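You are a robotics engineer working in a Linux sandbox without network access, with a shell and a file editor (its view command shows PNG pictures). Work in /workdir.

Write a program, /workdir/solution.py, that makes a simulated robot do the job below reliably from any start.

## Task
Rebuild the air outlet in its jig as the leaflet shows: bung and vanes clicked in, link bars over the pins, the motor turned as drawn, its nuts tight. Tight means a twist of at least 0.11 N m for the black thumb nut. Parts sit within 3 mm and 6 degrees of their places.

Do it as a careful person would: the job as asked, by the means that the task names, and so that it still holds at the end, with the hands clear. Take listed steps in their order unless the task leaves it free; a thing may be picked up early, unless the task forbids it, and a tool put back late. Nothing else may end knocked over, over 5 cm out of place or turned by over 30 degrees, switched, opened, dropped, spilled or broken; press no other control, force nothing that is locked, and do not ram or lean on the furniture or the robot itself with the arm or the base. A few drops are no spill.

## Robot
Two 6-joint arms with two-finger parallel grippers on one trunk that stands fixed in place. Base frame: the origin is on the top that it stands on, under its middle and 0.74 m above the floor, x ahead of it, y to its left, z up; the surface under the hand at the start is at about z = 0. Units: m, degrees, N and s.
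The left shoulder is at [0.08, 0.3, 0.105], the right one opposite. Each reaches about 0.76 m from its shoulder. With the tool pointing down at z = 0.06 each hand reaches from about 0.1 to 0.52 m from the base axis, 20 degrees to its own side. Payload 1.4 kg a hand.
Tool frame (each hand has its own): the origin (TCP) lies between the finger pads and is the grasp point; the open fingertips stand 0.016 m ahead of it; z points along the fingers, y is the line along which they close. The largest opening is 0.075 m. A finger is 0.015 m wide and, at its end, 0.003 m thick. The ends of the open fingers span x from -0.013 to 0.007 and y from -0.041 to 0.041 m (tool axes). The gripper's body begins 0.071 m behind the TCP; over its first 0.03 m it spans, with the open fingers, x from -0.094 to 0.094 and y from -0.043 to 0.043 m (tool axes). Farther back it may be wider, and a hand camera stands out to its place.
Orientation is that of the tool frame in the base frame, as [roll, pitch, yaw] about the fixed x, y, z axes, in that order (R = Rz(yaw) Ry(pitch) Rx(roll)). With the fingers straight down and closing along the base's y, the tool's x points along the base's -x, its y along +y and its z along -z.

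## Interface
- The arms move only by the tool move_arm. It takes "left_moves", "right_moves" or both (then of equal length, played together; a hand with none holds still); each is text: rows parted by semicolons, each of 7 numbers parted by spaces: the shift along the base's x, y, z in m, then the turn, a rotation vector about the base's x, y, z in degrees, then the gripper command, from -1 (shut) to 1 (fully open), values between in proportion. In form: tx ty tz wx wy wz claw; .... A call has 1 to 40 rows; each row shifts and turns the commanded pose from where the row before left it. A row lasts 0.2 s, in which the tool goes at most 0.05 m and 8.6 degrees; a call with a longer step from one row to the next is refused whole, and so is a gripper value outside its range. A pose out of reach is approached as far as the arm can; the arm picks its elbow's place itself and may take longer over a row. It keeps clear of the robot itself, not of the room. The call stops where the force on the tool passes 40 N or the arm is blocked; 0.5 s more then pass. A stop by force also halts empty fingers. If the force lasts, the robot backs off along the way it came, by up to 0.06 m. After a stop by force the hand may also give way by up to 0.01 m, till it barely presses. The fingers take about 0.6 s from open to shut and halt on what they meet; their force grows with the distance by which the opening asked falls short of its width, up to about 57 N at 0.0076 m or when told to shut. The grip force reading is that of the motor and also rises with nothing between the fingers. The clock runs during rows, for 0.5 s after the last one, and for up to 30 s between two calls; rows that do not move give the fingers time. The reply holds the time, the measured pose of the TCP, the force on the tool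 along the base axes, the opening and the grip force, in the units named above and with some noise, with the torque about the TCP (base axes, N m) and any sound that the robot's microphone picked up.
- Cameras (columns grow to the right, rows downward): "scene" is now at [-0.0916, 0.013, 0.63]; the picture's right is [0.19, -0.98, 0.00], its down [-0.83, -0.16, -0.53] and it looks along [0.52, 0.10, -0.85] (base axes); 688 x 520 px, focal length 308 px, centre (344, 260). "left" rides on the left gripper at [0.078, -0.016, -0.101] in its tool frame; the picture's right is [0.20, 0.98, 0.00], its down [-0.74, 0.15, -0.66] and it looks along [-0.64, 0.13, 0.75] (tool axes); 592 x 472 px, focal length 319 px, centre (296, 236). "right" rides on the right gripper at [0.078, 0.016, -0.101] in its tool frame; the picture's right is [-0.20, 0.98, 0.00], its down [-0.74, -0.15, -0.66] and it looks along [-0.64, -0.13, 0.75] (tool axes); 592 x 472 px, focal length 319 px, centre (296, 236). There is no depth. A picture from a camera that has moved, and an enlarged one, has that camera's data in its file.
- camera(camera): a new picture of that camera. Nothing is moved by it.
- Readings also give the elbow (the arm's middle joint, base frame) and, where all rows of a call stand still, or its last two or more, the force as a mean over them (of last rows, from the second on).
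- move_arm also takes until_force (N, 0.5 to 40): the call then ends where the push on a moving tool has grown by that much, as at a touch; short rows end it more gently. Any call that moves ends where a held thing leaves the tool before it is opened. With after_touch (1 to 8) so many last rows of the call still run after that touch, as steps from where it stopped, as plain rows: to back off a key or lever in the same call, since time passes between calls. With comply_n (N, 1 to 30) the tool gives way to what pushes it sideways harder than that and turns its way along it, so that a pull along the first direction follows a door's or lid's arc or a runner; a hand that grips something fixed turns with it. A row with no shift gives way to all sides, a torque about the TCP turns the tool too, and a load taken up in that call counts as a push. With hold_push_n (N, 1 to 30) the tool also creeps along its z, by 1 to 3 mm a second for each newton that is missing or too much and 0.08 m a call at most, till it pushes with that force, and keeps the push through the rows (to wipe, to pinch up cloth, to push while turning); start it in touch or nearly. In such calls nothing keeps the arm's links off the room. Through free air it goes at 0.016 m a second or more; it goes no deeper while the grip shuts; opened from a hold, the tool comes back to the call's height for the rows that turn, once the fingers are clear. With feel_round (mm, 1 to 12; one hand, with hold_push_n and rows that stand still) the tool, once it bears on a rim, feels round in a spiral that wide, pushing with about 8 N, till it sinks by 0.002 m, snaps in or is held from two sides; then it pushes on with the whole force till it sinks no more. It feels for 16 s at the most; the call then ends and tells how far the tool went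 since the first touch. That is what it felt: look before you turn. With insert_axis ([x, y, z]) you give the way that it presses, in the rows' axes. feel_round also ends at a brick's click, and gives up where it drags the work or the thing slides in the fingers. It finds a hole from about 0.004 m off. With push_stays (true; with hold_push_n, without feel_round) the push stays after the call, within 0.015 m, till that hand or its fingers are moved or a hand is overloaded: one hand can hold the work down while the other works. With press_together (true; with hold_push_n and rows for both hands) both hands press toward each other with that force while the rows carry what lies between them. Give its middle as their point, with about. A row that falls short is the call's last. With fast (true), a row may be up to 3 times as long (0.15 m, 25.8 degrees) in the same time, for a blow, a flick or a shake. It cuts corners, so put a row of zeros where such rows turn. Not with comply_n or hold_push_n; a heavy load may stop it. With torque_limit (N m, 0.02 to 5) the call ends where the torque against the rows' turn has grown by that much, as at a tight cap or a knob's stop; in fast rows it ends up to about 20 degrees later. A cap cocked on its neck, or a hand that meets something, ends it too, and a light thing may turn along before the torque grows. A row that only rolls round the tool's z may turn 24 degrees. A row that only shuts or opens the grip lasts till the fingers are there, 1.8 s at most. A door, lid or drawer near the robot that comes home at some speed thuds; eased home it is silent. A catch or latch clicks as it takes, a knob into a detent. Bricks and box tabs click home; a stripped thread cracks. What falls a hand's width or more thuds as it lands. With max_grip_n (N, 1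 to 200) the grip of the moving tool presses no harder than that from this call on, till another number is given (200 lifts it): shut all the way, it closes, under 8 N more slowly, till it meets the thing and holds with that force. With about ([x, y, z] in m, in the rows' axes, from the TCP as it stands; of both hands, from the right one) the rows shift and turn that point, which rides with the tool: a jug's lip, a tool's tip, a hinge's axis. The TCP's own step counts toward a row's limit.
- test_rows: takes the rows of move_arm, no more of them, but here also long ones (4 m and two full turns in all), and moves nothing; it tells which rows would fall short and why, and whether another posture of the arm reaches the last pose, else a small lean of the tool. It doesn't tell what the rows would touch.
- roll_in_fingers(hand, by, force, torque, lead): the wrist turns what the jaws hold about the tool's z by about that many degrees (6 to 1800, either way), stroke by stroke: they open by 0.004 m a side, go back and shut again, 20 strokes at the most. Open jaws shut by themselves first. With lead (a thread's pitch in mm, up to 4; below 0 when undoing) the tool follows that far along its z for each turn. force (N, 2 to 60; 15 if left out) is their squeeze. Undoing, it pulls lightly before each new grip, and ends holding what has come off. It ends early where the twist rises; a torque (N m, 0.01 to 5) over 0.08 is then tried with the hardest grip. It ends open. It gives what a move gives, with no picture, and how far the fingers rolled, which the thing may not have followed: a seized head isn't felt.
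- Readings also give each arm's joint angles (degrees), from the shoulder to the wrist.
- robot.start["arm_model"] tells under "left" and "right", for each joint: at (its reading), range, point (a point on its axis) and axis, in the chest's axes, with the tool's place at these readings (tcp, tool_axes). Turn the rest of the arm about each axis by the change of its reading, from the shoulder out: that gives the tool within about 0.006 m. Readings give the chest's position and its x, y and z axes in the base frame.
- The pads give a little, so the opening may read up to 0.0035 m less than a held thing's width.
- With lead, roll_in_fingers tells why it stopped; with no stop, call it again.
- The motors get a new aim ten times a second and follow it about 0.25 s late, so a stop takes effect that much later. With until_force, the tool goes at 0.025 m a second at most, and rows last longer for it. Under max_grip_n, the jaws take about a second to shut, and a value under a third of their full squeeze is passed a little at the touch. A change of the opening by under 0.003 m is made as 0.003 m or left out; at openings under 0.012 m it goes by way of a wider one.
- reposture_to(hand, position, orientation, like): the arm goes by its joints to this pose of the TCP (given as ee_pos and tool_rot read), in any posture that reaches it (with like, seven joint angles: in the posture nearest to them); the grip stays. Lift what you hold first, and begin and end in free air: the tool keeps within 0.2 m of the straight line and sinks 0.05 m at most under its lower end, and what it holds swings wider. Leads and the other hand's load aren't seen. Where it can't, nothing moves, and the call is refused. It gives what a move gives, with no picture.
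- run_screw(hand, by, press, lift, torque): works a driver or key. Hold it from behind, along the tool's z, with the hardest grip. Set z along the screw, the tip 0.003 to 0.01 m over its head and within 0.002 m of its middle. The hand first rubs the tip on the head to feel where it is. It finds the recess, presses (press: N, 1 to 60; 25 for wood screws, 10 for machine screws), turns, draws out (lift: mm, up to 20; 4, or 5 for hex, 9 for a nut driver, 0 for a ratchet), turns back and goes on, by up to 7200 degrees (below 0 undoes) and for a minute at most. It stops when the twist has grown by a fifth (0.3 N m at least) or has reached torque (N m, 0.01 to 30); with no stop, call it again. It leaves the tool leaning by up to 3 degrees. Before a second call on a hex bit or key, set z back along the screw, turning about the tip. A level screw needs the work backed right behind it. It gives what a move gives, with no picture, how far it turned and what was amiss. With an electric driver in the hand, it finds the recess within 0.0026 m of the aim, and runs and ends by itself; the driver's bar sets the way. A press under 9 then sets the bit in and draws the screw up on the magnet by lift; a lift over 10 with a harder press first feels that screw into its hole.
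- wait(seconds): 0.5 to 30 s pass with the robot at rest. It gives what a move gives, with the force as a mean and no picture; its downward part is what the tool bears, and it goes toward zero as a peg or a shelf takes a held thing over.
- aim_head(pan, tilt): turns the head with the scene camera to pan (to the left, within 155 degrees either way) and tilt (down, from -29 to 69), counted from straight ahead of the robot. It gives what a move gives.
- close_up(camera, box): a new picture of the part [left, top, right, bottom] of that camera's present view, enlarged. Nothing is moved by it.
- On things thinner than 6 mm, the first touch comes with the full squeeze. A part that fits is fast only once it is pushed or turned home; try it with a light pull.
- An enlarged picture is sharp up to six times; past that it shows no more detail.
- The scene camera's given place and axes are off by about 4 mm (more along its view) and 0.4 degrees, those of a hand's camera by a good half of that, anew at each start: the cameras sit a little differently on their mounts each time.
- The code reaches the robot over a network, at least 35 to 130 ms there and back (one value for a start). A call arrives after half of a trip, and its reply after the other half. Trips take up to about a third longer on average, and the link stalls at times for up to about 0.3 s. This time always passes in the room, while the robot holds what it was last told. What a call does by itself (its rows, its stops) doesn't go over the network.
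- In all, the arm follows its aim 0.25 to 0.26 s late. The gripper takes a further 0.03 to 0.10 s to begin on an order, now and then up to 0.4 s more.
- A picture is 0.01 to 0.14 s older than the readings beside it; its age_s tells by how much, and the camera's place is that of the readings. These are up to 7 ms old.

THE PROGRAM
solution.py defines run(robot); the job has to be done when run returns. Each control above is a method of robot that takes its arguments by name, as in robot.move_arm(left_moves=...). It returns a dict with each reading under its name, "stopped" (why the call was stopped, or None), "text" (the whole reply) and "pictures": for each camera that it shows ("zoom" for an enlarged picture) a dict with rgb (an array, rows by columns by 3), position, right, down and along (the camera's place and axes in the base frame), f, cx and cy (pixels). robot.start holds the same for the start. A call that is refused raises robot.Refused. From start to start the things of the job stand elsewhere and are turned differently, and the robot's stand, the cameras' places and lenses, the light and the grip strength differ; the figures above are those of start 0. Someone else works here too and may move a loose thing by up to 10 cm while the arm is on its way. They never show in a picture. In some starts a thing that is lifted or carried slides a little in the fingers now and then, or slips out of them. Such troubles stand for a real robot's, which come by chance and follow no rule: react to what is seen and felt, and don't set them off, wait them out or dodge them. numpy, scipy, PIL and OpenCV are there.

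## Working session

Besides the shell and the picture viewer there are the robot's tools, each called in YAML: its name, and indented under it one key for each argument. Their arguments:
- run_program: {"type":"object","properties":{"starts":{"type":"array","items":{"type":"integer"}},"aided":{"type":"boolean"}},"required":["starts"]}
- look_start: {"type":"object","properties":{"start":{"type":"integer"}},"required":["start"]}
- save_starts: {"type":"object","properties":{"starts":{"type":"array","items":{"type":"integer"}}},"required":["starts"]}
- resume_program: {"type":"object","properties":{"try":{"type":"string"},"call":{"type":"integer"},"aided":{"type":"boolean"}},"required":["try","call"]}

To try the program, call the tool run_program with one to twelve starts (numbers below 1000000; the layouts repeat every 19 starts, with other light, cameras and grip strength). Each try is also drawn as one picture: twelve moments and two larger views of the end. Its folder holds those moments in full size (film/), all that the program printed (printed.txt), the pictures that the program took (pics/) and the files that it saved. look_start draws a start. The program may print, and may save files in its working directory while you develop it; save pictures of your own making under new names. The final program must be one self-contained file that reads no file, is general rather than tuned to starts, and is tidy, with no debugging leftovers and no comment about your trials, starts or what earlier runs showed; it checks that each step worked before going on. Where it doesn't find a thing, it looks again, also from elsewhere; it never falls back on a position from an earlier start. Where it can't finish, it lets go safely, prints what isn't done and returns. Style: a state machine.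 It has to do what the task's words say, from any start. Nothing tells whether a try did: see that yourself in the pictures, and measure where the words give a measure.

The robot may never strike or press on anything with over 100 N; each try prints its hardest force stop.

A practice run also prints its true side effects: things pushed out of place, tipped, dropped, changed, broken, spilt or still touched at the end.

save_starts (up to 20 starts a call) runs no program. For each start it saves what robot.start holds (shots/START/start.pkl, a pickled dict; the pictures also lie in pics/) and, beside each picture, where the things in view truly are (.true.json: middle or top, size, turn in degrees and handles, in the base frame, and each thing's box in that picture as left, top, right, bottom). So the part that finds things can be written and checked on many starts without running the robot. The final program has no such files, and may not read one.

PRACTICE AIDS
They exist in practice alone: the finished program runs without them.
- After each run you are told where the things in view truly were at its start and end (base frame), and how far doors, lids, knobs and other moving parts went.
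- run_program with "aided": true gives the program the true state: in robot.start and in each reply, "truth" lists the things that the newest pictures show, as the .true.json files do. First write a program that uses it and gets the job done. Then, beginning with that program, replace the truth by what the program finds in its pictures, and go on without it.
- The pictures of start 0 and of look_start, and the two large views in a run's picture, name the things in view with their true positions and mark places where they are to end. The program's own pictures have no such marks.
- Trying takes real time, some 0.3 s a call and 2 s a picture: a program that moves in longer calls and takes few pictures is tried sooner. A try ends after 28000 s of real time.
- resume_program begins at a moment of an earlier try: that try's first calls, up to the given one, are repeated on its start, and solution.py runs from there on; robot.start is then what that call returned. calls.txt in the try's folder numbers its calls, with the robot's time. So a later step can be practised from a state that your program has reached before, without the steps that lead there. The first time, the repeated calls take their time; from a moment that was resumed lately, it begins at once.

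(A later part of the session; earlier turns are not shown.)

```bash
cd /workdir && cat src/f_kinds.py src/g_world.py; cat tmp/c70.py; cat tmp/hs.py
```

```text
# ----------------------------------------------------- kinds of things, ways to hold them

def hand(point, yaw=0.0, tilt=0.0):
    """A tool pose that points down, but for a tilt ahead about the line along which it closes."""
    return pose(point, rot(EZ * yaw) @ rot(-EY * tilt) @ np.diag([-1.0, 1.0, -1.0]))


class Grasp:
    """The pads meet at a point of the part, some depth ahead of the TCP (mm, degrees).

    Where that leaves only the very tips, the hand goes down by touch before it shuts.
    """

    def __init__(self, point, depth, yaw, tilt, width, cost, turned=0 * EX, flat=True, opening=None):
        self.width, self.cost, self.flat, self.by_touch = width * MM, cost, flat, depth > 14
        self.pads = pose(np.multiply(point, MM)) @ turn(turned, DEG) @ hand((0, 0, 0), yaw * DEG, tilt * DEG)
        self.pose = self.pads @ shift(z=-depth * MM)
        self.opening = (opening or np.clip(width + 18, 34, 66)) * MM

    def spares(self, shape):
        """Whether the shut fingers keep off a shape of the part."""
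        balls = finger_balls(self.width)
        return shape.distance(apply(self.pose, balls[:, :3]), balls[:, 3]).min() > 1 * MM


class Kind:
    """What is known beforehand of a kind of thing.

    downs: the ways in which it can lie, the usual one first.  turns: how many turns about
    its z look alike.  entry: how far over its seat it first meets the work.  push: the most
    that it is pushed home with (N).  plain: the share of its outline that a good view shows.
    askew: by how many degrees it may seem to lean when it lies flat.  glimpse: the share of
    it that has to be in view if the match is a striking one.
    """

    def __init__(self, name, model, count, downs=(-EZ,), turns=1, grasps=(), entry=0.0, push=0, clicks=False,
                 plain=0.76, askew=6, glimpse=1.0):
        self.name, self.model, self.count, self.push, self.clicks = name, model, count, push, clicks
        self.plain, self.askew, self.glimpse = plain, askew * DEG, glimpse
        self.grasps, self.entry, self.round = list(grasps), entry * MM, turns > 2
        self.symmetries = flat_pose(0, 0, 0, np.arange(turns) * 2 * np.pi / turns)
        corners = model.shape.triangles.reshape(-1, 3)
        self.corners = corners[ConvexHull(corners).vertices]
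        self.dots = np.r_[dots(model.shape, 50)[0], self.corners[::len(self.corners) // 16 + 1]]
        self.middle, self.size = (corners.min(0) + corners.max(0)) / 2, np.ptp(corners, axis=0).max()
        self.rests = []
        for down in unit(downs):
            axis = EY if abs(down[2]) > 0.99 else unit(np.cross(down, -EZ))
            rest = turn(axis, np.arccos(-down[2]))
            self.rests.append(shift(*-apply(rest, self.middle)[:2], -apply(rest, self.corners)[:, 2].min()) @ rest)

    def squared(self, placed):
        """The pose of a round thing spun till its y is level."""
        return placed @ turn(EZ, np.arctan2(placed[2, 1], placed[2, 0])) if self.round else placed

    def sits(self, placed, seat, distance, angle):
        """Whether a pose is near a seat, in any of the turns that look alike."""
        if self.round:
            placed = placed @ turn(EZ, -yaw_of(inv(seat) @ placed))
        return any(close_to(placed @ alike, seat, distance, angle) for alike in self.symmetries)

    def laid(self, placed):
        """The pose turned into one of the ways to lie, if it is nearly in one."""
        for rest in self.rests:
            up = self.squared(placed)[:3, :3] @ rest[2, :3]
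            if up[2] > np.cos(self.askew):
                middle = apply(placed, self.middle)
                return pose(middle, rot(np.cross(up, EZ))) @ pose(-middle) @ placed
        return placed

    def doubt(self, placed, *values):
        """Covariance in own axes of errors of the middle along and about the base's axes (mm, degrees)."""
        change = adjoint(pose(self.middle))
        return change @ spread(*values, of=placed) @ change.T

    def around(self, placed, margin):
        """Points that enclose the thing with a margin."""
        ways = np.r_[np.eye(3), -np.eye(3)]
        return (apply(placed, self.corners)[:, None] + margin * ways).reshape(-1, 3)


def loaded_rack(holders):
    vanes = [("black|grey", 2, dots(join(BLADE.at(t) for t in holders), 60))] if holders else []
    return Model(RACK.shape + join(VANE_BODY.at(t) for t in holders), *RACK.patches, *vanes)


def fallen_vane_grasps():
    """A fallen vane is taken across its blade, by its tongue, or by its faces from whichever side is up."""
    for t in TILTS:
        for yaw in (90, -90):
            if abs(t) <= 120:
                yield Grasp((-4, 0, 31), 17 if abs(t) >= 60 else 9, yaw, t, 56, 9, flat=False)
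            if 60 <= abs(t) <= 120:
                yield Grasp((-12.4, 0, 31.1), 17, yaw, t, 49.7, 12, -68 * EY, flat=False, opening=62)
            if (grasp := Grasp((0, 0, -8), 12.5, yaw, t, 16.5, 8, flat=False, opening=27)).spares(VANE_BODY):
                yield grasp
        for yaw, aside in product((0, 180), (-10, -5, 0, 5, 10)):
            point = apply(hand((-4.5, 0, 28), yaw * DEG, t * DEG), (aside, 0, -17 + abs(aside) / 6))
            grasp = Grasp(point, 7, yaw, t, 3.2, 5 + abs(aside) / 10, opening=20)
            if grasp.spares(FLANGE + TONGUE + box(14.5, 21.3, -7, 7, 36.5, 40.5)) and min(point[::2] - (4, 38)) < 0:
                yield grasp


TILTS = list(range(-180, 180, 15))
FRAMES = Kind("frame", FRAME, 1)
LEAFLETS = Kind("leaflet", LEAFLET, 1)
RACKS = Kind("vane board", loaded_rack(HOLDERS), 2, glimpse=0.25)
RAIL_BOARDS = Kind("link board", RAILS, 1, turns=2, glimpse=0.25)
TRAYS = Kind("motor board", TRAY, 1, glimpse=0.25)
BUNGS = Kind("bung", BUNG, 1, (-EZ, (-4, 0, 1), (-2, 0, -1), EZ), 24,
             [Grasp((0, 0, 21 + 2 * abs(np.sin(t * DEG))), 11, 0, t, 16, abs(t - 7.5) / 30, flat=False) for t in TILTS],
             10.6, 33, True)
VANES = Kind("vane", VANE, 8, ((0, 14, 1), (0, -14, 1)), 1,
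             [Grasp((-4, 0, 39), 7, yaw, t, 3.2, abs(t - 12) / 25 + yaw / 180)
              for yaw in (0, 180) for t in range(-20, 51, 5)] + list(fallen_vane_grasps()),
             10.4, 29, True, plain=0.68, glimpse=0.5)
BARS = Kind("link bar", BAR, 2, (-EZ,), 2,
            [Grasp((0, y, 5.5 + abs(t) / 25), 12, -90, t, 12, abs(t - 5) / 30 + abs(y - 3) / 25)
             for y in (3, -35, 41) for t in range(-25, 46, 10)], 14, 13, plain=0.92, askew=20)
MOTORS = Kind("motor", MOTOR, 1, (-EZ, EZ), 1,
              [Grasp((0, -2.9, 19.5), 11, yaw, t, 40.7, abs(t) / 30) for yaw in (0, 180) for t in range(-24, 41, 8)]
              + [grasp for yaw in range(0, 360, 12) for t in range(-24, 41, 8)
                 if (grasp := Grasp((0, 0, 19.5), 11, yaw, t, 35, 1 + abs(t) / 30, flat=False)).spares(PLUG + EARS)],
              14.2, 9, plain=0.6)
NUTS = Kind("nut", NUT, 2, (-EX, EZ, -EZ), 24,
            [Grasp((0, 0, 18.5), 11, 0, t, 18, 0, flat=False) for t in TILTS + [-48, -51, -54, -67, 132, 129, 126, 113]]
            + [Grasp((0, 0, 11.5), 11, 0, t, 23, 2, roll * EX) for roll in (90, -90) for t in (0, 7.5)], 9.3, 5)
BOARD_KINDS = (RACKS, RAIL_BOARDS, TRAYS)
KINDS = (FRAMES, LEAFLETS, *BOARD_KINDS, BARS, MOTORS, BUNGS, NUTS, VANES)

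# The leaflet's steps, in their order: what goes where in the frame's axes.
# A nut is put on where its thread begins, and wound down from there.
THREAD = 3.5
LEAFLET_STEPS = (
    [("drain bung", BUNGS, shift(*np.r_[DRAIN, DECK - 10.6] * MM))]
    + [("vane %d" % (k + 1), VANES, shift(0, y * MM, DECK * MM)) for k, y in enumerate(SLOTS)]
    + [("link bar %d" % (k + 1), BARS, shift(PIN * MM, np.mean(SLOTS[4 * k:4 * k + 4]) * MM, (DECK + 40) * MM))
       for k in (0, 1)]
    + [("motor", MOTORS, shift(*np.r_[WELL, DECK - 11] * MM))]
    + [("nut %d" % (k + 1), NUTS, shift(x * MM, WELL[1] * MM, (DECK + EAR - 11 + THREAD) * MM))
       for k, x in enumerate(STUDS)])

# ------------------------------------------------------------------------ the world

class Thing:
    """Something on the table; its pose is None while it isn't known.

    A vane that still stands on its board knows that board and its holder there.
    What has strayed may lie in any way; if it is hemmed in, it is put off till its like are gone.
    """

    def __init__(self, kind, board=None, holder=None):
        self.kind, self.board, self.holder = kind, board, holder
        self.pose = None
        self.fitted = self.fast = self.strayed = self.put_off = False

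    @property
    def middle(self):
        return apply(self.pose, self.kind.middle)

    def shape(self):
        return (RACK if self.kind is RACKS else self.kind.model).shape.at(self.pose)


class World:
    """The things of the job, and a map of the table in cells."""

    CELL = 0.02
    XS, YS = np.arange(0.02, 0.85, CELL), np.arange(-0.96, 0.97, CELL)
    CELLS = np.stack([*np.meshgrid(XS, YS, indexing="ij"), np.zeros((len(XS), len(YS)))], -1)
    LEVELS = np.array([0, 5, 8, 17, DECK]) * MM

    def __init__(self):
        self.things = [Thing(kind) for kind in KINDS if kind is not VANES for _ in range(kind.count)]
        self.things += [Thing(VANES, board, holder) for board in self.lost(RACKS) for holder in HOLDERS]
        self.table, self.bare = np.zeros((2,) + self.CELLS.shape[:2], bool)
        self.interest = np.ones(self.table.shape)

    def known(self, *kinds):
        return [thing for thing in self.things if thing.kind in (kinds or KINDS) and thing.pose is not None]

    def lost(self, *kinds):
        return [thing for thing in self.things if thing.kind in (kinds or KINDS) and thing.pose is None
                and not thing.board]

    @property
    def frame(self):
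        return self.things[0].pose

    def clicked_in(self):
        return [thing for thing in self.things if thing.fast]

    def model(self, thing):
        """What a thing looks like: the frame with what is fast in it, a board with the vanes still on it."""
        if thing.kind is FRAMES and self.clicked_in():
            parts = join(part.shape() for part in self.clicked_in()).at(inv(thing.pose))
            return Model(FRAME.shape + parts, *FRAME.patches)
        if thing.kind is RACKS:
            return loaded_rack([vane.holder for vane in self.things if vane.board is thing])
        return FALLEN_VANE if thing.kind is VANES and thing.strayed and not thing.fitted else thing.kind.model

    def shapes(self, without=(), near=None, within=0.2):
        """The known things as obstacles; given a point, only those round it."""
        return join(thing.shape().mute() for thing in self.known() if thing not in without and (
            near is None or np.linalg.norm(thing.middle - near) < within + thing.kind.size / 2))

    def move(self, thing, placed):
        """Gives a thing its pose, or None, and with a board the vanes on it."""
        thing.pose = placed
        for vane in self.things:
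            if vane.board is thing:
                vane.pose = None if placed is None else placed @ vane.holder

    def twin_at(self, thing, placed):
        """Whether another thing of the same kind is known to be at a pose."""
        kind = thing.kind
        apart = 0.012 if kind is VANES else min(0.025 + 0.1 * kind.size, 0.035)
        return any(np.linalg.norm(other.middle - apply(placed, kind.middle)) < apart
                   for other in self.known(kind) if other is not thing)

    def admit(self, thing, placed):
        """Puts a thing where it was seen, unless another stands there.  Parts within a board were misjudged."""
        kind = thing.kind
        shape = kind.model.shape.at(placed)
        if self.twin_at(thing, placed):
            return False
        rivals = [other for other in self.known() if not other.board
                  and min(shape.distance(apply(other.pose, other.kind.dots)).min(),
                          other.shape().distance(apply(placed, kind.dots)).min()) < -3 * MM]
        if kind.grasps and rivals:
            return False
        for other in rivals:
            if not other.fitted and other.kind is not FRAMES:
                self.move(other, None)
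        self.move(thing, placed)
        return True

    def forget(self, thing, round_):
        """Notes that a thing is not where it was, and must be somewhere round a point."""
        self.move(thing, None)
        thing.strayed = True
        self.interest = 0.02 + np.exp(-0.5 * np.sum((self.CELLS - round_)[..., :2] ** 2, 2) / 0.1 ** 2)

    def settle(self, kind, placed, eye):
        """Moves a pose along the line of sight till it rests on what is under it."""
        placed = kind.laid(kind.squared(placed))
        way = apply(placed, kind.middle) - eye
        low = apply(placed, kind.corners)[:, 2].min()
        ground = join(thing.shape() for thing in self.known(FRAMES, *BOARD_KINDS))
        for height in sorted(self.LEVELS, key=lambda z: abs(z - low)) if kind.grasps else [0]:
            moved = pose(way * (height - low) / way[2]) @ placed
            gap = ground.distance(apply(moved, kind.dots)).min()
            if not kind.grasps or (gap > -2 * MM and (height == 0 or gap < 2 * MM)):
                return moved
        return placed

    def walls(self):
        """How far the table is known to reach: ahead, to the right and to the left."""
        xs, ys = (values[self.table.sum(axis) >= 5] for axis, values in ((1, self.XS), (0, self.YS)))
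        return xs.max(initial=0.66), ys.min(initial=-0.46), ys.max(initial=0.46)

    def inside(self, points, margin=0.08):
        """Which points lie on the table, or so little beyond what is known of it."""
        far, right, left = self.walls()
        x, y = points[..., 0], points[..., 1]
        return (x > 0.01) & (x < far + margin) & (y > right - margin) & (y < left + margin)

    def note_table(self, picture):
        """Notes which cells a picture shows, and which of them as bare table."""
        seen = apply(inv(picture.pose), self.CELLS)
        pixels = picture.project(seen)
        shown = picture.shows(pixels, 3) & (picture.sample(pixels, picture.covered)[..., 0] == 0)
        shown &= np.linalg.norm(seen, axis=2) < picture.f / 250
        table = shown & (picture.sample(pixels, picture.colour("table", 1))[..., 0] > 0.7)
        self.table |= table
        self.bare = np.where(shown, table, self.bare)
        self.interest *= 1 - 0.9 * shown * sharpness(seen, picture.f)

    def free_spots(self, without):
        """Middles of bare patches of the table, with the room round each."""
        points = self.CELLS + (0, 0, 0.004)
        gone = without.shape().distance(points) < 0.015
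        room = np.minimum(ndimage.distance_transform_edt(np.pad(self.bare | gone, 1))[1:-1, 1:-1] * self.CELL,
                          self.shapes([without]).distance(points, most=0.12))
        return self.CELLS[room > 0.055], room[room > 0.055]


def sharpness(seen, f):
    """How well a camera makes out small things at some points in its axes, from 0 to 1."""
    return np.minimum(1, (f / 850 / np.linalg.norm(seen, axis=-1)) ** 3)

import sys; sys.path.insert(0,'/workdir/tmp'); sys.argv=['x']
from refr import *
np.set_printoptions(precision=2,suppress=True,linewidth=200)
run='036_start70'; j=restore('runs/%s/snap0408.z'%run); w=j.world; t=j.step.thing; w.forget(t,t.middle)
ims=[]
for d in dump(run):
    if d['what']=='survey' and d['call'] in (412,414,416,426):
        pic(run,d['call']); p=load(dev._PM[run][d['call']]); p.tints-=np.float32(d['cast']); p.pose=d['pose']
        p.covered=np.unpackbits(d['covered'])[:p.covered.size].reshape(p.covered.shape).copy()
        grounds=(*BOARD_KINDS,FRAMES)
        others=[o.shape() for o in w.known() if o.kind not in grounds]+[JIG_RIM.at(o.pose) for o in w.known(FRAMES)]
        c0=p.covered.copy(); p.mask(join(others).at(inv(p.pose)),4*MM)
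        rests=[shift(z=h*MM)@r for r in NUTS.rests for h in (0,DECK)]
        f=sorted([h for r in rests for h in scan(NUT,p,r,w.inside)],key=lambda h:-h[0])[:3]
        print(d['call'],[(round(s,2),apply(g,NUTS.middle)*1000) for s,g in f])
        u,v=p.project(apply(inv(p.pose),[0.354,-0.289,0.028])).astype(int)
        im=p.rgb[:,:,::-1].copy(); a=im.copy(); a[p.covered>0]//=3
        b=np.dstack([p.colour('brass')*255]*3).astype(np.uint8)
        ims.append(np.vstack([cv2.resize(np.pad(x,((60,60),(60,60),(0,0)))[v:v+120,u:u+120],(300,300),interpolation=0) for x in (im,a)]))
cv2.imwrite('tmp/m.png',np.hstack(ims))
import re,glob,numpy as np
rows=[]; n={}
for f in sorted(glob.glob('runs/03[136]_start*/log.txt')):
    name=None; L=open(f).read().split('\n')
    for i,l in enumerate(L):
        m=re.match(r'\s*(\d+) (\S.*?) (\w+) t\d+ real',l)
        if m: name,state=m.group(2),m.group(3)
        m=re.match(r'\s*(\d+)\s+held (.*) shift \[(.*?)\] \[(.*?)\] (\w+)',l)
        if m:
            fs=[tuple(map(float,x.split('/'))) for x in m.group(2).split()]; sc=[a+.5*b-.045*k for k,(a,b) in enumerate(fs)]
            k=int(np.argmax(sc)); sh=np.array(m.group(3).split(),float); ro=np.array(m.group(4).split(),float); kind=name.rstrip(' 0123456789')
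            n[kind]=n.get(kind,0)+1
            if (k>0 or np.linalg.norm(sh)>2.2 or np.abs(ro).max()>3.5) and state=='insert':
                nxt=next((x for x in L[i:i+60] if 'press 4' in x),''); o=re.search(r'off \[(.*?)\]',nxt)
                rows.append((kind,f[5:16],m.group(1),m.group(2),k,round(sc[k]+.045*k-sc[0],2),sh.tolist(),ro.tolist(),m.group(5),o and o.group(1)))
print(n)
for r in sorted(rows):
    if r[0]!='vane': print(*r)
print([r[5] for r in rows if r[0]=='vane'])
```

```bash
cd /workdir && cat src/c_models.py; sed -n 1,130p src/d_fit.py
```

```text
# ---------------------------------------------------------------- the parts (in mm)
# The frame's axes: origin on the table under its middle, x toward its back wall,
# y toward the drain hole, z up.

DECK = 21.0
SLOTS = (165, 127, 89, 51, -3, -41, -79, -117)
DRAIN = (-13.0, 203.0)
WELL = (0.0, -178.0)
STUDS = (27.0, -27.0)

FRAME_BODY = join([
    box(-43, 43, -225, 225, 5, DECK),
    loft([level(rectangle(32, 43, -140, 225), DECK), level(rectangle(40, 43, -140, 225), 39)]),
    box(-43, -40, -140, 225, DECK, 25),
    box(-40, 34, -140, -137, DECK, 33),
    box(-52.7, 52.7, -253, 253, 0, 5),
    box(-50.4, 50.4, 226.4, 232.4, 5, 14),
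    box(-50.4, 50.4, -232.4, -226.4, 5, 14)])
JIG_RIM = join([box(*x, -232, 232, 5, 14) for x in ((-51, -43), (43, 51))]
               + [box(-51, 51, *y, 5, 14) for y in ((-233, -225), (225, 233))])
SLOT_RIMS = [hole(rectangle(-8.5, 8.5, y - 2.5, y + 2.5), DECK) for y in SLOTS]
DRAIN_RIM = hole(circle(7.15, *DRAIN), DECK - 0.5)
WELL_RIM = hole(circle(17.75, *WELL, n=36), DECK - 0.5)
STUD_PINS = [lathe([(2, DECK), (2, 34), (1, 35.2)], x, WELL[1], n=12) for x in STUDS]
FRAME_LINES = join([
    FRAME_BODY.only(lambda x, y, z: (abs(y) > 224) & (abs(x) < 30) & (z > 3) & (abs(y) != 226.4)),
    FRAME_BODY.only(lambda x, y, z: (z > 38) & (x > 42.5)),
    box(-43, 43, -225, -142, 5, DECK).only(lambda x, y, z: (abs(x) > 42) & (z > 20))]).lines()
FRAME_FACES = FRAME_BODY.mute() + join(SLOT_RIMS + STUD_PINS) + DRAIN_RIM + WELL_RIM + FRAME_LINES
FRAME = Model(
    FRAME_FACES,
    ("white", 6, spots((-30, -15, 15, 26), np.linspace(-218, 218, 10), DECK)),
    ("white", 2, spots((0,), np.add.outer(SLOTS, (-10, 10)).ravel(), DECK)),
    ("hollow", 4, spots((-4, 4), SLOTS, DECK)),
    ("hollow", 1, spots((-8, 8), (WELL[1] - 8, WELL[1] + 8), DECK)),
    ("hollow", 0.7, spots(DRAIN[:1], DRAIN[1:], DECK)),
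    ("blue", 1, spots((-30, 0, 30), (-229.4, 229.4), 14)),
    ("table", 3, spots((-70,), np.linspace(-240, 240, 9), 0)),
    ("table|wood", 2, spots((95,), np.linspace(-240, 240, 9), 0)),
    ("table|wood", 3, spots((-30, 0, 30), (-272, 272), 0)))

# A vane's axes: origin under its collar, in the middle of the tongue; x toward its pin.
BLADE_RIM = [(22, 3), (24, 8), (24, 40), (6, 40), (2, 52), (-8, 56), (-22, 52), (-30, 40), (-32, 30), (-26, 12),
             (-12, 3)]
BLADE = prism(np.array(BLADE_RIM, float), -1.6, 1.6).at(turn(EX, 90 * DEG))
PIN = 17.9
FLANGE, BOSS = prism(rounded(13.85, 5.9, 2.8), 0, 2.9), lathe([(3.4, 37), (3.4, 40)], PIN, n=12)
VANE_BODY = join([BLADE, FLANGE, BOSS, lathe([(1.8, 40), (1.8, 51), (0.3, 54)], PIN, n=12)])
TONGUE = loft([level(rectangle(-x, x, -y, y), z)
               for x, y, z in ((7.1, 1.1, -10.4), (8.25, 2.25, -8), (8.25, 2.25, 0))])
VANE = Model(VANE_BODY + TONGUE, ("black|grey", 1, dots(VANE_BODY, 60)))
VANE_PROFILE = profile(BLADE_RIM[:3] + [(19.7, 40), (19.7, 53), (16.1, 53), (16.1, 40)] + BLADE_RIM[3:]
                       + [(-13.8, 0), (-8, 0), (-8, -10), (8, -10), (8, 0), (13.8, 0), (13.8, 3)], 56)
HALO = np.array([(30, 0, 8), (30, 0, 23), (30, 0, 38), (25, 0, 50), (9.5, 0, 53), (-8, 0, 62), (-25, 0, 57),
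                 (-35, 0, 43), (-38, 0, 29), (-31, 0, 9), (-20, 0, 0), (-14, 0, -8), (0, 0, -17), (14, 0, -8),
                 (22, 0, -3)]) * MM
FALLEN_VANE = Model(VANE.shape, *VANE.patches, ("black|grey", 0.2, dots(TONGUE, 16)),
                    ("table|white|wood", 1, (np.r_[HALO, HALO], np.repeat([EY, -EY], len(HALO), 0))))

# A link bar lies along its y.  The motor's ears lie along its x, its plug on its -y side.
BAR_BODY = box(-6, 6, -65, 65, 0, 8)
BAR = Model(BAR_BODY + join(hole(rounded(2.7, 2.7, 2, 0, y), 8) for y in (-57, -19, 19, 57)),
            ("teal", 1, dots(BAR_BODY, 60)))

EAR = 12.4
PLUG = box(-7.9, 7.9, -23.3, -15, 12.4, 21.3)
EARS = join(box(*sorted((16 * k, 33 * k)), -6.1, 6.1, 11, EAR) + hole(rounded(2.65, 2.65, 2, 27 * k), EAR)
            for k in (1, -1))
MOTOR = Model(
    join([lathe([(16.15, 0), (17.45, 1.7), (17.45, 21), (16.75, 22)], n=36), PLUG, EARS,
          hole(rectangle(-4, 4, -9, 13), 22, dark=False)]),
    ("blue", 2, spots((-5, 0, 5), (-21.5, -19), 21.4)),
    ("metal", 2, spots((-12, -7, 7, 12), (-10, 0, 10), 22)),
    ("metal", 1, spots((-31, -21, 21, 31), (-4, 4), EAR)),
    ("table|wood", 1, spots((-28, 28), (-20, 20), 6)))

# The bung and a nut stand on their origin, as they do when fitted.
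BUNG_BODY = join([lathe([(5.5, 0), (7, 2.5), (7, 10.6)]), lathe([(11, 10.6), (11, 13.6)]),
                  lathe([(8, 13.6), (8, 25), (7, 26)])])
BUNG = Model(BUNG_BODY, ("red", 1, dots(BUNG_BODY, 60)))
SLEEVE, HEAD = lathe([(5.5, 0), (5.5, 12)]), lathe([(8.95, 12), (8.95, 23)])
NUT = Model(SLEEVE + HEAD + hole(circle(2.25, n=12), 23),
            ("brass", 1, dots(lathe([(5.5, 0), (5.5, 8)]), 30)), ("black|grey", 1, dots(HEAD, 40)))

# The wooden boards that the parts come on, and the leaflet, which leans back.
HOLDERS = [shift(0, y * MM, 20 * MM) for y in (60, 20, -20, -60)]
RACK_BODY = box(-30, 30, -85, 85, 0, 8) + join(box(-13.8, 13.8, -7.8, 7.8, -12, 0).mute().at(t) for t in HOLDERS)
RACK = Model(RACK_BODY, ("wood", 3, spots((-24, 0, 24), (-78, -40, 0, 40, 78), 8)), rim(30, 85))
RAIL_SEATS = [shift(x * MM, 0, 17 * MM) for x in (-25, 25)]
RAILS = Model(box(-50, 50, -75, 75, 0, 8) + join(box(-45, 45, y - 5, y + 5, 8, 17) for y in (-40, 40)),
              ("wood|teal", 3, spots((-44, 0, 44), (-68, -20, 20, 68), 8)), rim(50, 75),
              ("teal", 1, spots((-25, 25), (-50, 0, 50), 25)))
COLLAR = (29.1, -31.2)
TRAY = Model(join([box(-55.4, 55.4, -75, 75, 0, 8), lathe([(12.1, 8), (12.1, 19.7)], *COLLAR),
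                   hole(circle(7.4, *COLLAR), 19.7)]
                  + [lathe([(1.6, 8), (1.6, 15)], -32, y, n=8).mute() for y in (0, -48)]),
             ("wood", 3, spots((-48, -16, 16, 48), (-68, -23, 23, 68), 8)), rim(55, 75))
LEAN = shift(z=3 * MM) @ turn(EY, -60 * DEG)
LEAFLET = Model(box(0, 297, -210, 210, -1, 0).at(LEAN) + box(60, 160, -210, 210, 0, 100).mute(),
                ("white", 3, tuple(p @ LEAN[:3, :3].T for p in
                                   spots((15, 90, 170, 240), np.linspace(-195, 195, 7), 2))),
                ("table", 2, spots((-18,), np.linspace(-200, 200, 9), 0)),
                ("table", 1, spots((10, 30), (-235, 235), 0)))

# A finger from its root to its tip: z, the near and far x, and the inner and outer y.
FINGER = [(-42, 6.7, -55, 2.3, 19.3), (-25, 6.5, -40.1, 1.4, 12.35), (-11.6, 6.75, -26.9, 0.27, 6.65),
          (4, 6.3, -14.6, -0.15, 4.4), (14.5, 6.1, -4.75, -0.1, 2.5), (16, 2.5, -4.5, 0.5, 2)]


def fingers(gap):
    """The gripper as its own camera sees it, in tool axes."""
    half = gap / MM / 2
    shape = box(-94, 14, -50, 50, -120, -59).mute()
    for side in (1, -1):
        shape += loft([level(rectangle(far, near, *sorted((side * (half + a), side * (half + b)))), z)
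                       for z, near, far, a, b in FINGER]).only(lambda x, y, z: z > -38)
        shape += hull([(x, side * (half + y), z) for z, near, far, outer in
                       ((-41, 7, -56, 20), (-52, 8, -94, 28), (-70, 8, -94, 28))
                       for x in (near, far) for y in (2, outer)])
    return shape



# Balls (x, y, z, radius) that cover the left arm's links when it stands upright, and its gripper.
LINK_BALLS = [
    [(0, 0, 35, 52), (20, 0, 105, 56)],
    [(20, 0, 165, 42), (20, 0, 220, 38), (20, 0, 275, 42), (20, 0, 325, 52), (20, 0, 369, 64)],
    [(-45, 0, 400, 62), (-40, 0, 480, 40), (-40, 0, 545, 40), (-40, 0, 614, 48)],
    [(-75, 0, 650, 38), (-90, 0, 688, 42)],
    [(-40, 0, 688, 40), (-40, -35, 688, 38)]]
GRIPPER_BALLS = [(x, y, -80, 23) for x in (-75, -43, -10) for y in (-29, 0, 29)] + [
    (-44, 0, -108, 38), (5, 0, -112, 20), (40, -8, -112, 20), (84, -16, -108, 29)]
BASE_PLATE = box(-36, 36, -100, 100, 0, 8)
MAST_BALLS = np.array([(0, 0, 20, 55), (0, 0, 65, 48)] + [(-k * 13, 0, 75 + k * 38, 30) for k in range(1, 13)]) * MM

# The robot turns an arm aside before it enters these balls round the mast and the arms' feet.
GUARD_BALLS = np.r_[MAST_BALLS + (0, 0, 0, 15 * MM), MAST_BALLS[:1] + (0, 0, 0, 24 * MM),
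                    np.array([(60, foot + y, 44, 53) for foot in (-300, 300) for y in range(-80, 81, 40)]) * MM]


def finger_balls(gap):
    """Balls (m) that fill both fingers, in tool axes."""
    table = np.array(FINGER[:-1])
    table = np.r_[[(-56, 8, -94, 2, 28)], table]
    balls = []
    for z, n in ((14.7, 3), (9.5, 3), (4, 4), (-4, 4), (-12, 4), (-25, 4), (-39, 4), (-54, 4)):
        near, far, inner, outer = (np.interp(z, table[:, 0], column) for column in table.T[1:])
        r = (outer - inner) / 2
        balls += [(x, side * (gap / MM / 2 + inner + r), z, r)
                  for x in np.linspace(near - r, far + r, n) for side in (1, -1)]
    return np.array(balls) * MM


def hand_balls(tool, gap):
    """Balls (m) that cover the gripper at a tool pose."""
    balls = np.r_[np.multiply(GRIPPER_BALLS, MM), finger_balls(gap)]
    return apply(tool, balls[:, :3]), balls[:, 3]


FINGER_BALLS = finger_balls(0)

# ------------------------------------------------------------------ pictures, fitting

# The ranges of lightness, blueness and greenness (logarithms) that make up each colour.
TABLE_TINT = (0.0, 0.42, 0.03)
COLOURS = {
    "table": ((-1.2, 0.25, -0.1), (0.7, 0.75, 0.15)),
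    "white": ((0.1, -0.3, -0.1), (3.0, 0.22, 0.12)),
    "metal": ((-1.3, -0.35, -0.1), (3.0, 0.3, 0.12)),
    "hollow": ((-5.0, -0.4, -0.2), (0.05, 0.6, 0.2)),
    "black": ((-5.0, -0.45, -0.2), (-0.7, 0.6, 0.2)),
    "grey": ((-1.2, -0.2, -0.08), (0.0, 0.2, 0.08)),
    "wood": ((-2.2, -1.2, -0.07), (0.9, -0.35, 0.25)),
    "brass": ((-2.0, -3.0, 0.22), (1.2, -0.6, 1.5)),
    "red": ((-2.5, -3.0, -2.0), (1.0, -0.5, -0.22)),
    "teal": ((-1.6, 0.45, 0.25), (1.0, 2.0, 1.0)),
    "blue": ((-1.6, 0.75, -0.15), (0.8, 2.0, 0.2))}
UNSEEN = 0.35


class Picture:
    """A camera's picture.  Points are given in the camera's axes: right, down, along."""

    def __init__(self, data):
        self.rgb = np.asarray(data["rgb"])
        self.f = float(data["f"])
        self.centre = np.array([data["cx"], data["cy"]], float) - 0.5
        self.size = np.array(self.rgb.shape[1::-1])
        self.pose = pose(data["position"], square(np.transpose([data[k] for k in ("right", "down", "along")])))
        self.smooth = cv2.GaussianBlur(self.rgb.astype(np.float32), (0, 0), 0.7)
        r, g, b = np.log(self.smooth + 4).transpose(2, 0, 1)
        self.tints = np.stack([(r + g + b) / 3, b - r, g - (r + b) / 2], 2)
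        self.cover = Shape()
        self.covered, self.blind = np.zeros((2,) + self.rgb.shape[:2], np.uint8)
        self.maps = {}

    def cast(self):
        """How the table's tint in this picture differs from its usual one."""
        light, blue, green = tints = self.tints[::3, ::3].reshape(-1, 3).T
        table = (blue > 0.25) & (blue < 0.8) & (abs(green) < 0.15) & (light > 3.7)
        return np.median(tints[:, table], 1) - TABLE_TINT if table.sum() > 200 else np.array([4.4, 0, 0])

    def mask(self, shape, grow=0):
        """Leaves the colours of a known shape out of account."""
        for triangle in shape.triangles[(shape.triangles[..., 2] > 0.01).all(1)]:
            corners = np.clip(self.project(triangle), -9e3, 9e3).astype(np.int32)
            cv2.fillConvexPoly(self.covered, corners, 1)
            if grow:
                cv2.polylines(self.covered, [corners], True, 1, 1 + int(2 * grow * self.f / triangle[:, 2].max()))
        self.maps = {key: image for key, image in self.maps.items() if key == "edges"}

    def hide(self, shape):
        """Notes something that stands in the view."""
        self.cover += shape.mute()
        self.mask(shape)

    def hide_balls(self, middles, radii):
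        """Notes balls (base axes) that stand in front of all else."""
        for middle, r in zip(apply(inv(self.pose), middles), radii):
            if middle[2] > 1.3 * r:
                way = unit(middle)
                across = unit(np.cross(way, EY + 0.01))
                ring = middle + circle(r, n=12) @ np.array([across, np.cross(way, across)])
                cv2.fillConvexPoly(self.blind, np.clip(self.project(ring), -9e3, 9e3).astype(np.int32), 1)
        self.covered |= self.blind

    def colour(self, name, blur=0):
        """How well each pixel has a colour, from 0 to 1."""
        if (name, blur) not in self.maps:
            if blur:
                image = cv2.GaussianBlur(self.colour(name), (0, 0), blur)
            elif "|" in name:
                image = np.max([self.colour(part) for part in name.split("|")], 0)
            else:
                low, high = np.array(COLOURS[name], np.float32)
                inside = np.minimum(self.tints - low, high - self.tints) / np.float32((0.25, 0.12, 0.08))
                image = np.where(self.covered, np.float32(UNSEEN), np.clip(inside + 0.5, 0, 1).prod(2))
            self.maps[name, blur] = image
        return self.maps[name, blur]

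    def edges(self):
        """For eight directions across an edge, each pixel's distance from the nearest such edge."""
        if "edges" not in self.maps:
            light = self.smooth.mean(2, keepdims=True)
            image = cv2.GaussianBlur(light + 1.7 * (self.smooth - light), (0, 0), 0.8)
            gx, gy = (cv2.Sobel(image, -1, *way) / (6.4 + 0.16 * light) for way in ((1, 0), (0, 1)))
            xx, xy, yy = ((a * b).mean(2) for a, b in ((gx, gx), (gx, gy), (gy, gy)))
            angle = np.arctan2(2 * xy, xx - yy) / 2
            size = np.sqrt(np.hypot(2 * xy, xx - yy))
            size = 100 * np.minimum(size / max(0.35, 2.2 * np.median(size[::4, ::4])), 300)
            found = cv2.Canny((size * np.cos(angle)).astype(np.int16), (size * np.sin(angle)).astype(np.int16),
                              100, 200, L2gradient=True) > 0
            apart = [np.abs((angle * 8 / np.pi - k + 4) % 8 - 4) for k in range(8)]
            self.maps["edges"] = np.array([cv2.distanceTransform(np.uint8(~found | (a > 1.1)), cv2.DIST_L2, 3)
                                           for a in apart])
        return self.maps["edges"]

    def near_edges(self, pixels, across, blur):
        """How near pixels lie to edges that run across given directions, from 0 to 1."""
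        u, v = np.clip(pixels + 0.5, 0, self.size - 1).astype(int).transpose(2, 0, 1)
        way = np.round(np.arctan2(across[..., 1], across[..., 0]) * 8 / np.pi).astype(int) % 8
        return 1 / (1 + np.square(self.edges()[way, v, u] / blur))

    def project(self, points):
        return self.centre + self.f * points[..., :2] / np.maximum(points[..., 2:], 1e-3)

    def ray(self, pixels):
        xy = (np.asarray(pixels, float) - self.centre) / self.f
        return np.concatenate([xy, np.ones_like(xy[..., :1])], -1)

    def shows(self, pixels, margin=0):
        return np.all((pixels >= margin) & (pixels <= self.size - 1 - margin), -1)

    def sees(self, points, obstacles):
        """Which points are in the picture with nothing in front of them."""
        pixels = self.project(points)
        u, v = np.clip(pixels, 0, self.size - 1).astype(int).T
        return (self.shows(pixels) & (self.blind[v, u] == 0)
                & ~hidden(points, (self.cover + (obstacles or Shape())).triangles))

    def sample(self, pixels, image=None):
        grid = np.ascontiguousarray(pixels, np.float32).reshape(len(pixels), -1, 2)
        out = cv2.remap(self.smooth if image is None else image, grid, None, cv2.INTER_LINEAR,
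                        borderMode=cv2.BORDER_REPLICATE)
        return out.reshape(pixels.shape[:-1] + (-1,))


def hidden(points, triangles, slack=0.35 * MM):
    """Which points lie behind one of the triangles, all in camera axes."""
    a, b, c = triangles.transpose(1, 0, 2)
```

```bash
cd /workdir && sed -n 130,376p src/d_fit.py; python3 tmp/c70.py
```

```text
    a, b, c = triangles.transpose(1, 0, 2)
    normal = np.cross(b - a, c - a)
    depth = np.sum(normal * a, 1)
    front = depth < 0
    a, b, c, normal, depth = a[front], b[front], c[front], normal[front], depth[front]
    inside = points @ normal.T - depth < -slack * np.linalg.norm(normal, axis=1)
    for p, q in ((a, b), (b, c), (c, a)):
        inside &= points @ np.cross(p, q).T <= 0
    return inside.any(1)


class Outline:
    """Points along those edges of a shape that a picture should show."""

    def __init__(self, shape, placed, picture, obstacles=None, step=6.0, most=450):
        seen = shape.at(placed)
        facing = np.einsum("nkj,nj->nk", seen.normals, -unit(seen.ends.mean(1))) > 0
        sharp = np.sum(seen.normals[:, 0] * seen.normals[:, 1], 1) < 0.8
        rim = shape.shade > 0
        use = (facing[:, 0] != facing[:, 1]) | (facing.all(1) & sharp)
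        edge = np.flatnonzero(np.where(rim, facing[:, 0], use))
        fine = 1.5 * np.median(np.abs(seen.ends[..., 2])) / picture.f
        length = np.linalg.norm(np.diff(seen.ends[edge], axis=1)[:, 0], axis=1)
        count = np.clip(length / fine, 1, 400).astype(int)
        share = np.concatenate([(np.arange(n) + 0.5) / n for n in count] + [[]])
        piece = np.repeat(1.0 / count, count)
        edge = np.repeat(edge, count)
        along = seen.ends[edge, 1] - seen.ends[edge, 0]
        points = seen.ends[edge, 0] + share[:, None] * along
        pixels = picture.project(points)
        run = picture.project(points + along * piece[:, None]) - pixels
        length = np.linalg.norm(run, axis=1) * (picture.shows(pixels, 4) & (points[:, 2] > 0.02))
        step = max(step, length.sum() / (1.6 * most))
        keep = np.flatnonzero(np.diff(np.floor(np.cumsum(length) / step), prepend=0))
        keep = keep[picture.sees(points[keep], seen + (obstacles or Shape()))]
        self.edge, self.share, self.step = edge[keep], share[keep], step
        self.pixels = pixels[keep]
        self.points = apply(inv(placed), points[keep])
        self.across = unit(run[keep])[:, ::-1] * (1, -1)
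        outward = seen.normals[self.edge].sum(1)
        outward = picture.project(points[keep] + 1e-4 * outward) - self.pixels
        is_rim = rim[self.edge]
        side = np.where(is_rim, 1.0, np.sign(np.sum(outward * self.across, 1)) + 1e-9)
        self.across *= np.sign(side)[:, None]
        self.border = is_rim | (facing[self.edge, 0] != facing[self.edge, 1])
        self.dark = shape.shade[self.edge] == 2

    def search(self, picture, reach, choices=4):
        """Finds the steps in colour across the outline: their offsets and strengths."""
        s = np.arange(-reach - 2, reach + 3.0)
        along = self.across[:, ::-1] * (1, -1)
        line = self.pixels[:, None] + s[:, None] * self.across[:, None]
        colour = np.mean([picture.sample(line + k * along[:, None]) for k in (-2, -1, 0, 1, 2)], 0)
        slope = (colour[:, 2:] - colour[:, :-2]) / 2
        brighter = slope.mean(2)
        size = np.sqrt(brighter ** 2 + 3 * slope.var(2))
        a, b, c = size[:, :-2], size[:, 1:-1], size[:, 2:]
        peak = (b >= a) & (b > c)
        where = s[2:-2] + 0.5 * (a - c) / np.where(peak, a - 2 * b + c, -1)
        contrast = b / (0.8 + 0.02 * colour[:, 2:-2].mean(2))
        strength = peak * contrast ** 2 / (contrast ** 2 + 4) * (contrast > 0.7)
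        wrong = self.dark[:, None] & (brighter[:, 1:-1] > 0.5 * b)
        strength = strength * np.where(wrong, 0.1, 1.0) * (1 + 0.1 * np.log1p(contrast))
        best = np.argsort(-strength, 1)[:, :choices]
        return np.take_along_axis(where, best, 1), np.take_along_axis(strength, best, 1)


class Fit:
    """Where a shape is in camera axes, how sure that is, and how much of it was seen."""

    def __init__(self, placed, covariance, support, count):
        self.pose, self.covariance, self.support, self.count = placed, covariance, support, count


def fit_shape(shape, picture, placed, doubt, obstacles, reach, prior):
    """Moves a shape from a first pose till its edges lie on the picture's, sought so many pixels off.

    doubt is the covariance, along and about the shape's own axes, of its distance from the prior pose.
    """
    stiff = np.linalg.inv(doubt)
    for span in reach:
        outline = Outline(shape, placed, picture, obstacles)
        if len(outline.edge) < 6:
            return Fit(placed, doubt, 0.0, 0)
        seen, across = apply(placed, outline.points), outline.across
        pull = np.c_[across, -np.sum(across * seen[:, :2], 1) / seen[:, 2]] * picture.f / seen[:, 2:] @ placed[:3, :3]
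        rows = np.c_[pull, np.cross(outline.points, pull)]
        offsets, strengths = outline.search(picture, span)
        away, move = as_six(inv(prior) @ placed), np.zeros(6)
        for width in np.geomspace(0.6 * span, max(0.7, 0.15 * span), 10):
            miss = offsets - (rows @ move)[:, None]
            weight = strengths * np.exp(-0.5 * (miss / width) ** 2)
            weight /= weight.sum(1, keepdims=True) + 0.25
            total = weight.sum(1) / (2 + width ** 2)
            info = rows.T @ (rows * total[:, None]) + stiff
            aim = (weight * offsets).sum(1) / (2 + width ** 2)
            move = np.linalg.solve(info, rows.T @ aim - stiff @ away)
        placed = placed @ offset(move)
        met = ((np.abs(offsets - (rows @ move)[:, None]) < 1.3) & (strengths > 0.25)).any(1)
    return Fit(placed, np.linalg.inv(info), met[outline.border].sum() / max(outline.border.sum(), 1), met.sum())


def colour_scores(model, picture, poses, blur=0):
    """How well a model's colours match the picture at each of many poses."""
    total = 0
    for name, weight, (points, normals) in model.patches:
        seen = points @ poses[:, :3, :3].swapaxes(1, 2) + poses[:, None, :3, 3]
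        facing = np.clip(-3 * np.sum(normals @ poses[:, :3, :3].swapaxes(1, 2) * unit(seen), 2), 0, 1)
        pixels = picture.project(seen)
        match = np.where(picture.shows(pixels), picture.sample(pixels, picture.colour(name, blur))[..., 0], UNSEEN)
        total = total + weight * (np.sum(match * facing, 1) + UNSEEN / 4) / (facing.sum(1) + 1 / 4)
    return total / sum(patch[1] for patch in model.patches)


def edge_scores(outline, picture, poses, blur):
    """How near an outline lies to the picture's edges at each of many poses."""
    pixels = picture.project(outline.points @ poses[:, :3, :3].swapaxes(1, 2) + poses[:, None, :3, 3])
    near = picture.near_edges(pixels, outline.across, blur)
    return np.where(picture.shows(pixels), near, UNSEEN).sum(1) / (len(outline.points) + 1)


def search(model, picture, guess, doubt, obstacles=None, tries=1000, wanted=4):
    """Random search round a guess for a few different poses whose edges and colours match."""
    root = np.linalg.cholesky(doubt)
    outline = Outline(model.shape, guess, picture, obstacles, 3, 110)
    if len(outline.points) < 6:
        return guess[None]

    def moved(draws):
        moves = draws @ root.T
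        poses = np.tile(np.eye(4), (len(draws), 1, 1))
        poses[:, :3, 3], poses[:, :3, :3] = moves[:, :3], Rotation.from_rotvec(moves[:, 3:]).as_matrix()
        return guess @ poses

    slides = np.array([picture.project(apply(t, outline.points)) - outline.pixels for t in moved(0.01 * np.eye(6))])
    slides = 100 * slides.reshape(6, -1) / np.sqrt(len(outline.points))
    strengths, ways = np.linalg.eigh(slides @ slides.T)
    strengths = np.sqrt(np.abs(strengths)) + 1e-6
    parents, width = np.zeros((1, 6)), 1.3 * strengths.max()
    while True:
        draws = RANDOM.standard_normal((tries, 6)) * np.minimum(width / strengths, 1.3 if len(parents) == 1 else 0.5)
        draws = parents[np.arange(tries) % len(parents)] + draws @ ways.T
        draws[:len(parents)] = parents
        poses = moved(draws)
        scores = (edge_scores(outline, picture, poses, 1 + 0.2 * width) - 0.004 * np.sum(draws ** 2, 1)
                  + 0.5 * colour_scores(model, picture, poses, 2 ** round(np.log2(0.5 + 0.2 * width)) // 1))
        order, best = np.argsort(-scores), []
        while len(order) and len(best) < (wanted if width < 1.5 else 14):
            best.append(order[0])
            order = order[np.linalg.norm((draws[order] - draws[order[0]]) @ slides, axis=1) > 2 + 0.5 * width]
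        if width < 1.5:
            return poses[best][scores[best] > scores.max() - 0.15]
        parents, width = draws[best], 0.45 * width


def locate(model, picture, guess, doubt, obstacles=None, tries=1000):
    """The best fit of a model near a guess."""
    fits = [fit_shape(model.shape, picture, start, doubt, obstacles, (5, 3), guess)
            for start in search(model, picture, guess, doubt, obstacles, tries)]
    for fit in fits:
        fit.colour = colour_scores(model, picture, fit.pose[None])[0]
        away = as_six(inv(guess) @ fit.pose)
        fit.merit = fit.support + 0.5 * fit.colour - 0.003 * away @ np.linalg.solve(doubt, away)
    return max(fits, key=lambda fit: fit.merit)


def fit_frame(model, picture, guess, doubt, obstacles):
    """The best fit of the frame.  It has many edges alike, so a fit far from the guess counts less."""
    def fitted(start, reach):
        fit = fit_shape(model.shape, picture, start, 4 * doubt + spread(2, 2, 2, 1, 1, 1), obstacles, reach, guess)
        away = as_six(inv(guess) @ fit.pose)
        fit.merit = fit.support - min(0.003 * away @ np.linalg.solve(doubt + fit.covariance, away), 0.25)
        return fit

    fits = [fitted(guess, (10, 6, 4, 3))]
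    if fits[0].merit < 0.82 or np.trace(doubt[:3, :3]) > (5 * MM) ** 2:
        fits += [fitted(locate(model, picture, guess, wider, obstacles, 2500).pose, (4, 3))
                 for wider in (doubt + spread(2, 2, 2, 0.7, 0.7, 0.7), 2 * doubt)]
    return max(fits, key=lambda fit: fit.merit)


def scan(model, picture, rest, allowed, tries=3000, wanted=4):
    """Poses (base axes) at which a model's colours match, anywhere in a picture.

    rest is the model's pose but for its place on the table and its turn about the vertical.
    """
    name, _, (anchors, _) = model.patches[0]
    anchors = apply(rest, anchors)
    size = np.ptp(apply(rest, model.shape.ends.reshape(-1, 3))[:, :2], axis=0).max()
    origin, to_camera = picture.pose[:3, 3], inv(picture.pose)

    def hits(pixels, z):
        rays = picture.ray(pixels) @ picture.pose[:3, :3].T
        return origin + rays * ((z - origin[2]) / np.minimum(rays[:, 2], -1e-3))[:, None]

    key = picture.colour(name)[::2, ::2] * (picture.covered[::2, ::2] == 0)
    v, u = np.nonzero(key > 0.4)
    points = hits(2 * np.c_[u, v], anchors[:, 2].mean())
    keep = allowed(points)
    if keep.sum() < 4:
        return []
    u, v, depth = u[keep], v[keep], apply(to_camera, points[keep])[:, 2]
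    scale = picture.f / np.median(depth)
    crowd = cv2.blur(key, (int(size * scale * 1.2) + 1,) * 2)
    weight = (1.001 - crowd[v, u]) ** 4 * cv2.blur(key, (3, 3))[v, u] ** 2 * depth ** 2
    k = RANDOM.choice(len(u), tries, p=weight / weight.sum())
    yaw, anchor = RANDOM.uniform(-np.pi, np.pi, tries), RANDOM.choice(anchors, tries)
    place = (hits(2 * np.c_[u[k], v[k]], anchor[:, 2]) @ (1, 1j, 0)) - anchor @ (1, 1j, 0) * np.exp(1j * yaw)
    for width in size * np.array([0.12, 0.05, 0.02, 0.01]):
        poses = flat_pose(place.real, place.imag, 0, yaw) @ rest
        scores = colour_scores(model, picture, to_camera @ poses, 2 ** round(np.log2(0.5 + 0.15 * width * scale)) // 1)
        order, best = np.argsort(-scores * allowed(poses[:, :3, 3])), []
        while len(order) and len(best) < 6 * wanted:
            best.append(order[0])
            order = order[(abs(place[order] - place[order[0]]) > 0.35 * size)
                          | (abs(wrap(yaw[order] - yaw[order[0]])) > 50 * DEG)]
        noise = RANDOM.standard_normal((3, tries // 3)) * width * (np.arange(tries // 3) >= len(best))
        place, yaw = (np.resize(x[best], tries // 3) for x in (place, yaw))
        place, yaw = place + noise[0] + 1j * noise[1], yaw + 3 * noise[2] / size
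    return [(scores[k], poses[k]) for k in best]


def tumble(plate, picture, middle, tries=8000, kept=40, wanted=6):
    """A few poses (base axes) at which the profile of a dark plate matches, near a point and turned in any way."""
    centre, way = plate[0].mean(0), middle - picture.pose[:3, 3]
    scale, upward = picture.f / np.linalg.norm(way), way / way[2]
    turns = Rotation.from_quat(RANDOM.standard_normal((3 * tries, 4)))
    places = middle + np.outer(RANDOM.uniform(0.003, 0.04, len(turns)) - middle[2], upward)
    places[:, :2] += RANDOM.normal(0, 0.008, (len(turns), 2))
    for width in np.array([4, 2.5, 1.6, 1, 0.6]) * MM:
        axes, seen = picture.pose[:3, :3].T @ turns.as_matrix(), apply(inv(picture.pose), places)
        pixels, ahead = (picture.project(points @ axes.swapaxes(1, 2) + seen[:, None]) for points in plate - centre)
        facing = np.sum(axes[:, :, 1] * unit(seen), 1)
        out = unit(ahead - pixels)[..., ::-1] * (-1, 1) * np.sign(facing)[:, None, None]
        dark = picture.colour("black|grey", round(0.6 * width * scale) + 1)
        inner, outer = (picture.sample(pixels + side * width * scale * out, dark)[..., 0] for side in (-1, 1))
        match = inner - outer + picture.near_edges(pixels, out, width * scale)
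        scores = np.where(picture.shows(pixels), match, UNSEEN).mean(1) * np.minimum(1, 0.4 + 1.5 * abs(facing))
        order, best, quats = np.argsort(-scores)[:1500], [], turns.as_quat()
        while len(order) and len(best) < kept:
            best.append(order[0])
            order = order[np.abs(quats[order] @ quats[order[0]]) < np.cos(12 * DEG)]
        best, noise = np.resize(best, tries), RANDOM.normal(0, width, (tries, 7)) * (np.arange(tries) >= kept)[:, None]
        turns = Rotation.from_rotvec(noise[:, :3] / 0.02) * turns[best]
        places = places[best] + 0.6 * noise[:, 3:6] + 4 * noise[:, 6:] * unit(way)
        places += np.outer(np.clip(places[:, 2], 0.002, 0.05) - places[:, 2], upward)
    return [pose(places[k], turns[k].as_matrix()) @ pose(-centre) for k in range(wanted)]
412 [(np.float64(0.35), array([ 395.11, -521.35,   11.5 ])), (np.float64(0.35), array([ 479.71, -236.09,    8.91])), (np.float64(0.35), array([ 446.94, -238.13,   32.5 ]))]
414 [(np.float64(0.41), array([ 484.4 , -240.79,    8.91])), (np.float64(0.36), array([ 464.68, -223.12,   29.91])), (np.float64(0.35), array([ 456.78, -220.13,   29.91]))]
416 [(np.float64(0.39), array([ 457.03, -126.86,    8.91])), (np.float64(0.38), array([ 433.48, -145.62,   29.91])), (np.float64(0.37), array([ 475.83, -188.26,    8.91]))]
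426 [(np.float64(0.44), array([ 365.49, -290.34,    8.91])), (np.float64(0.42), array([ 358.18, -294.54,   32.5 ])), (np.float64(0.41), array([ 356.34, -294.29,   29.91]))]
```

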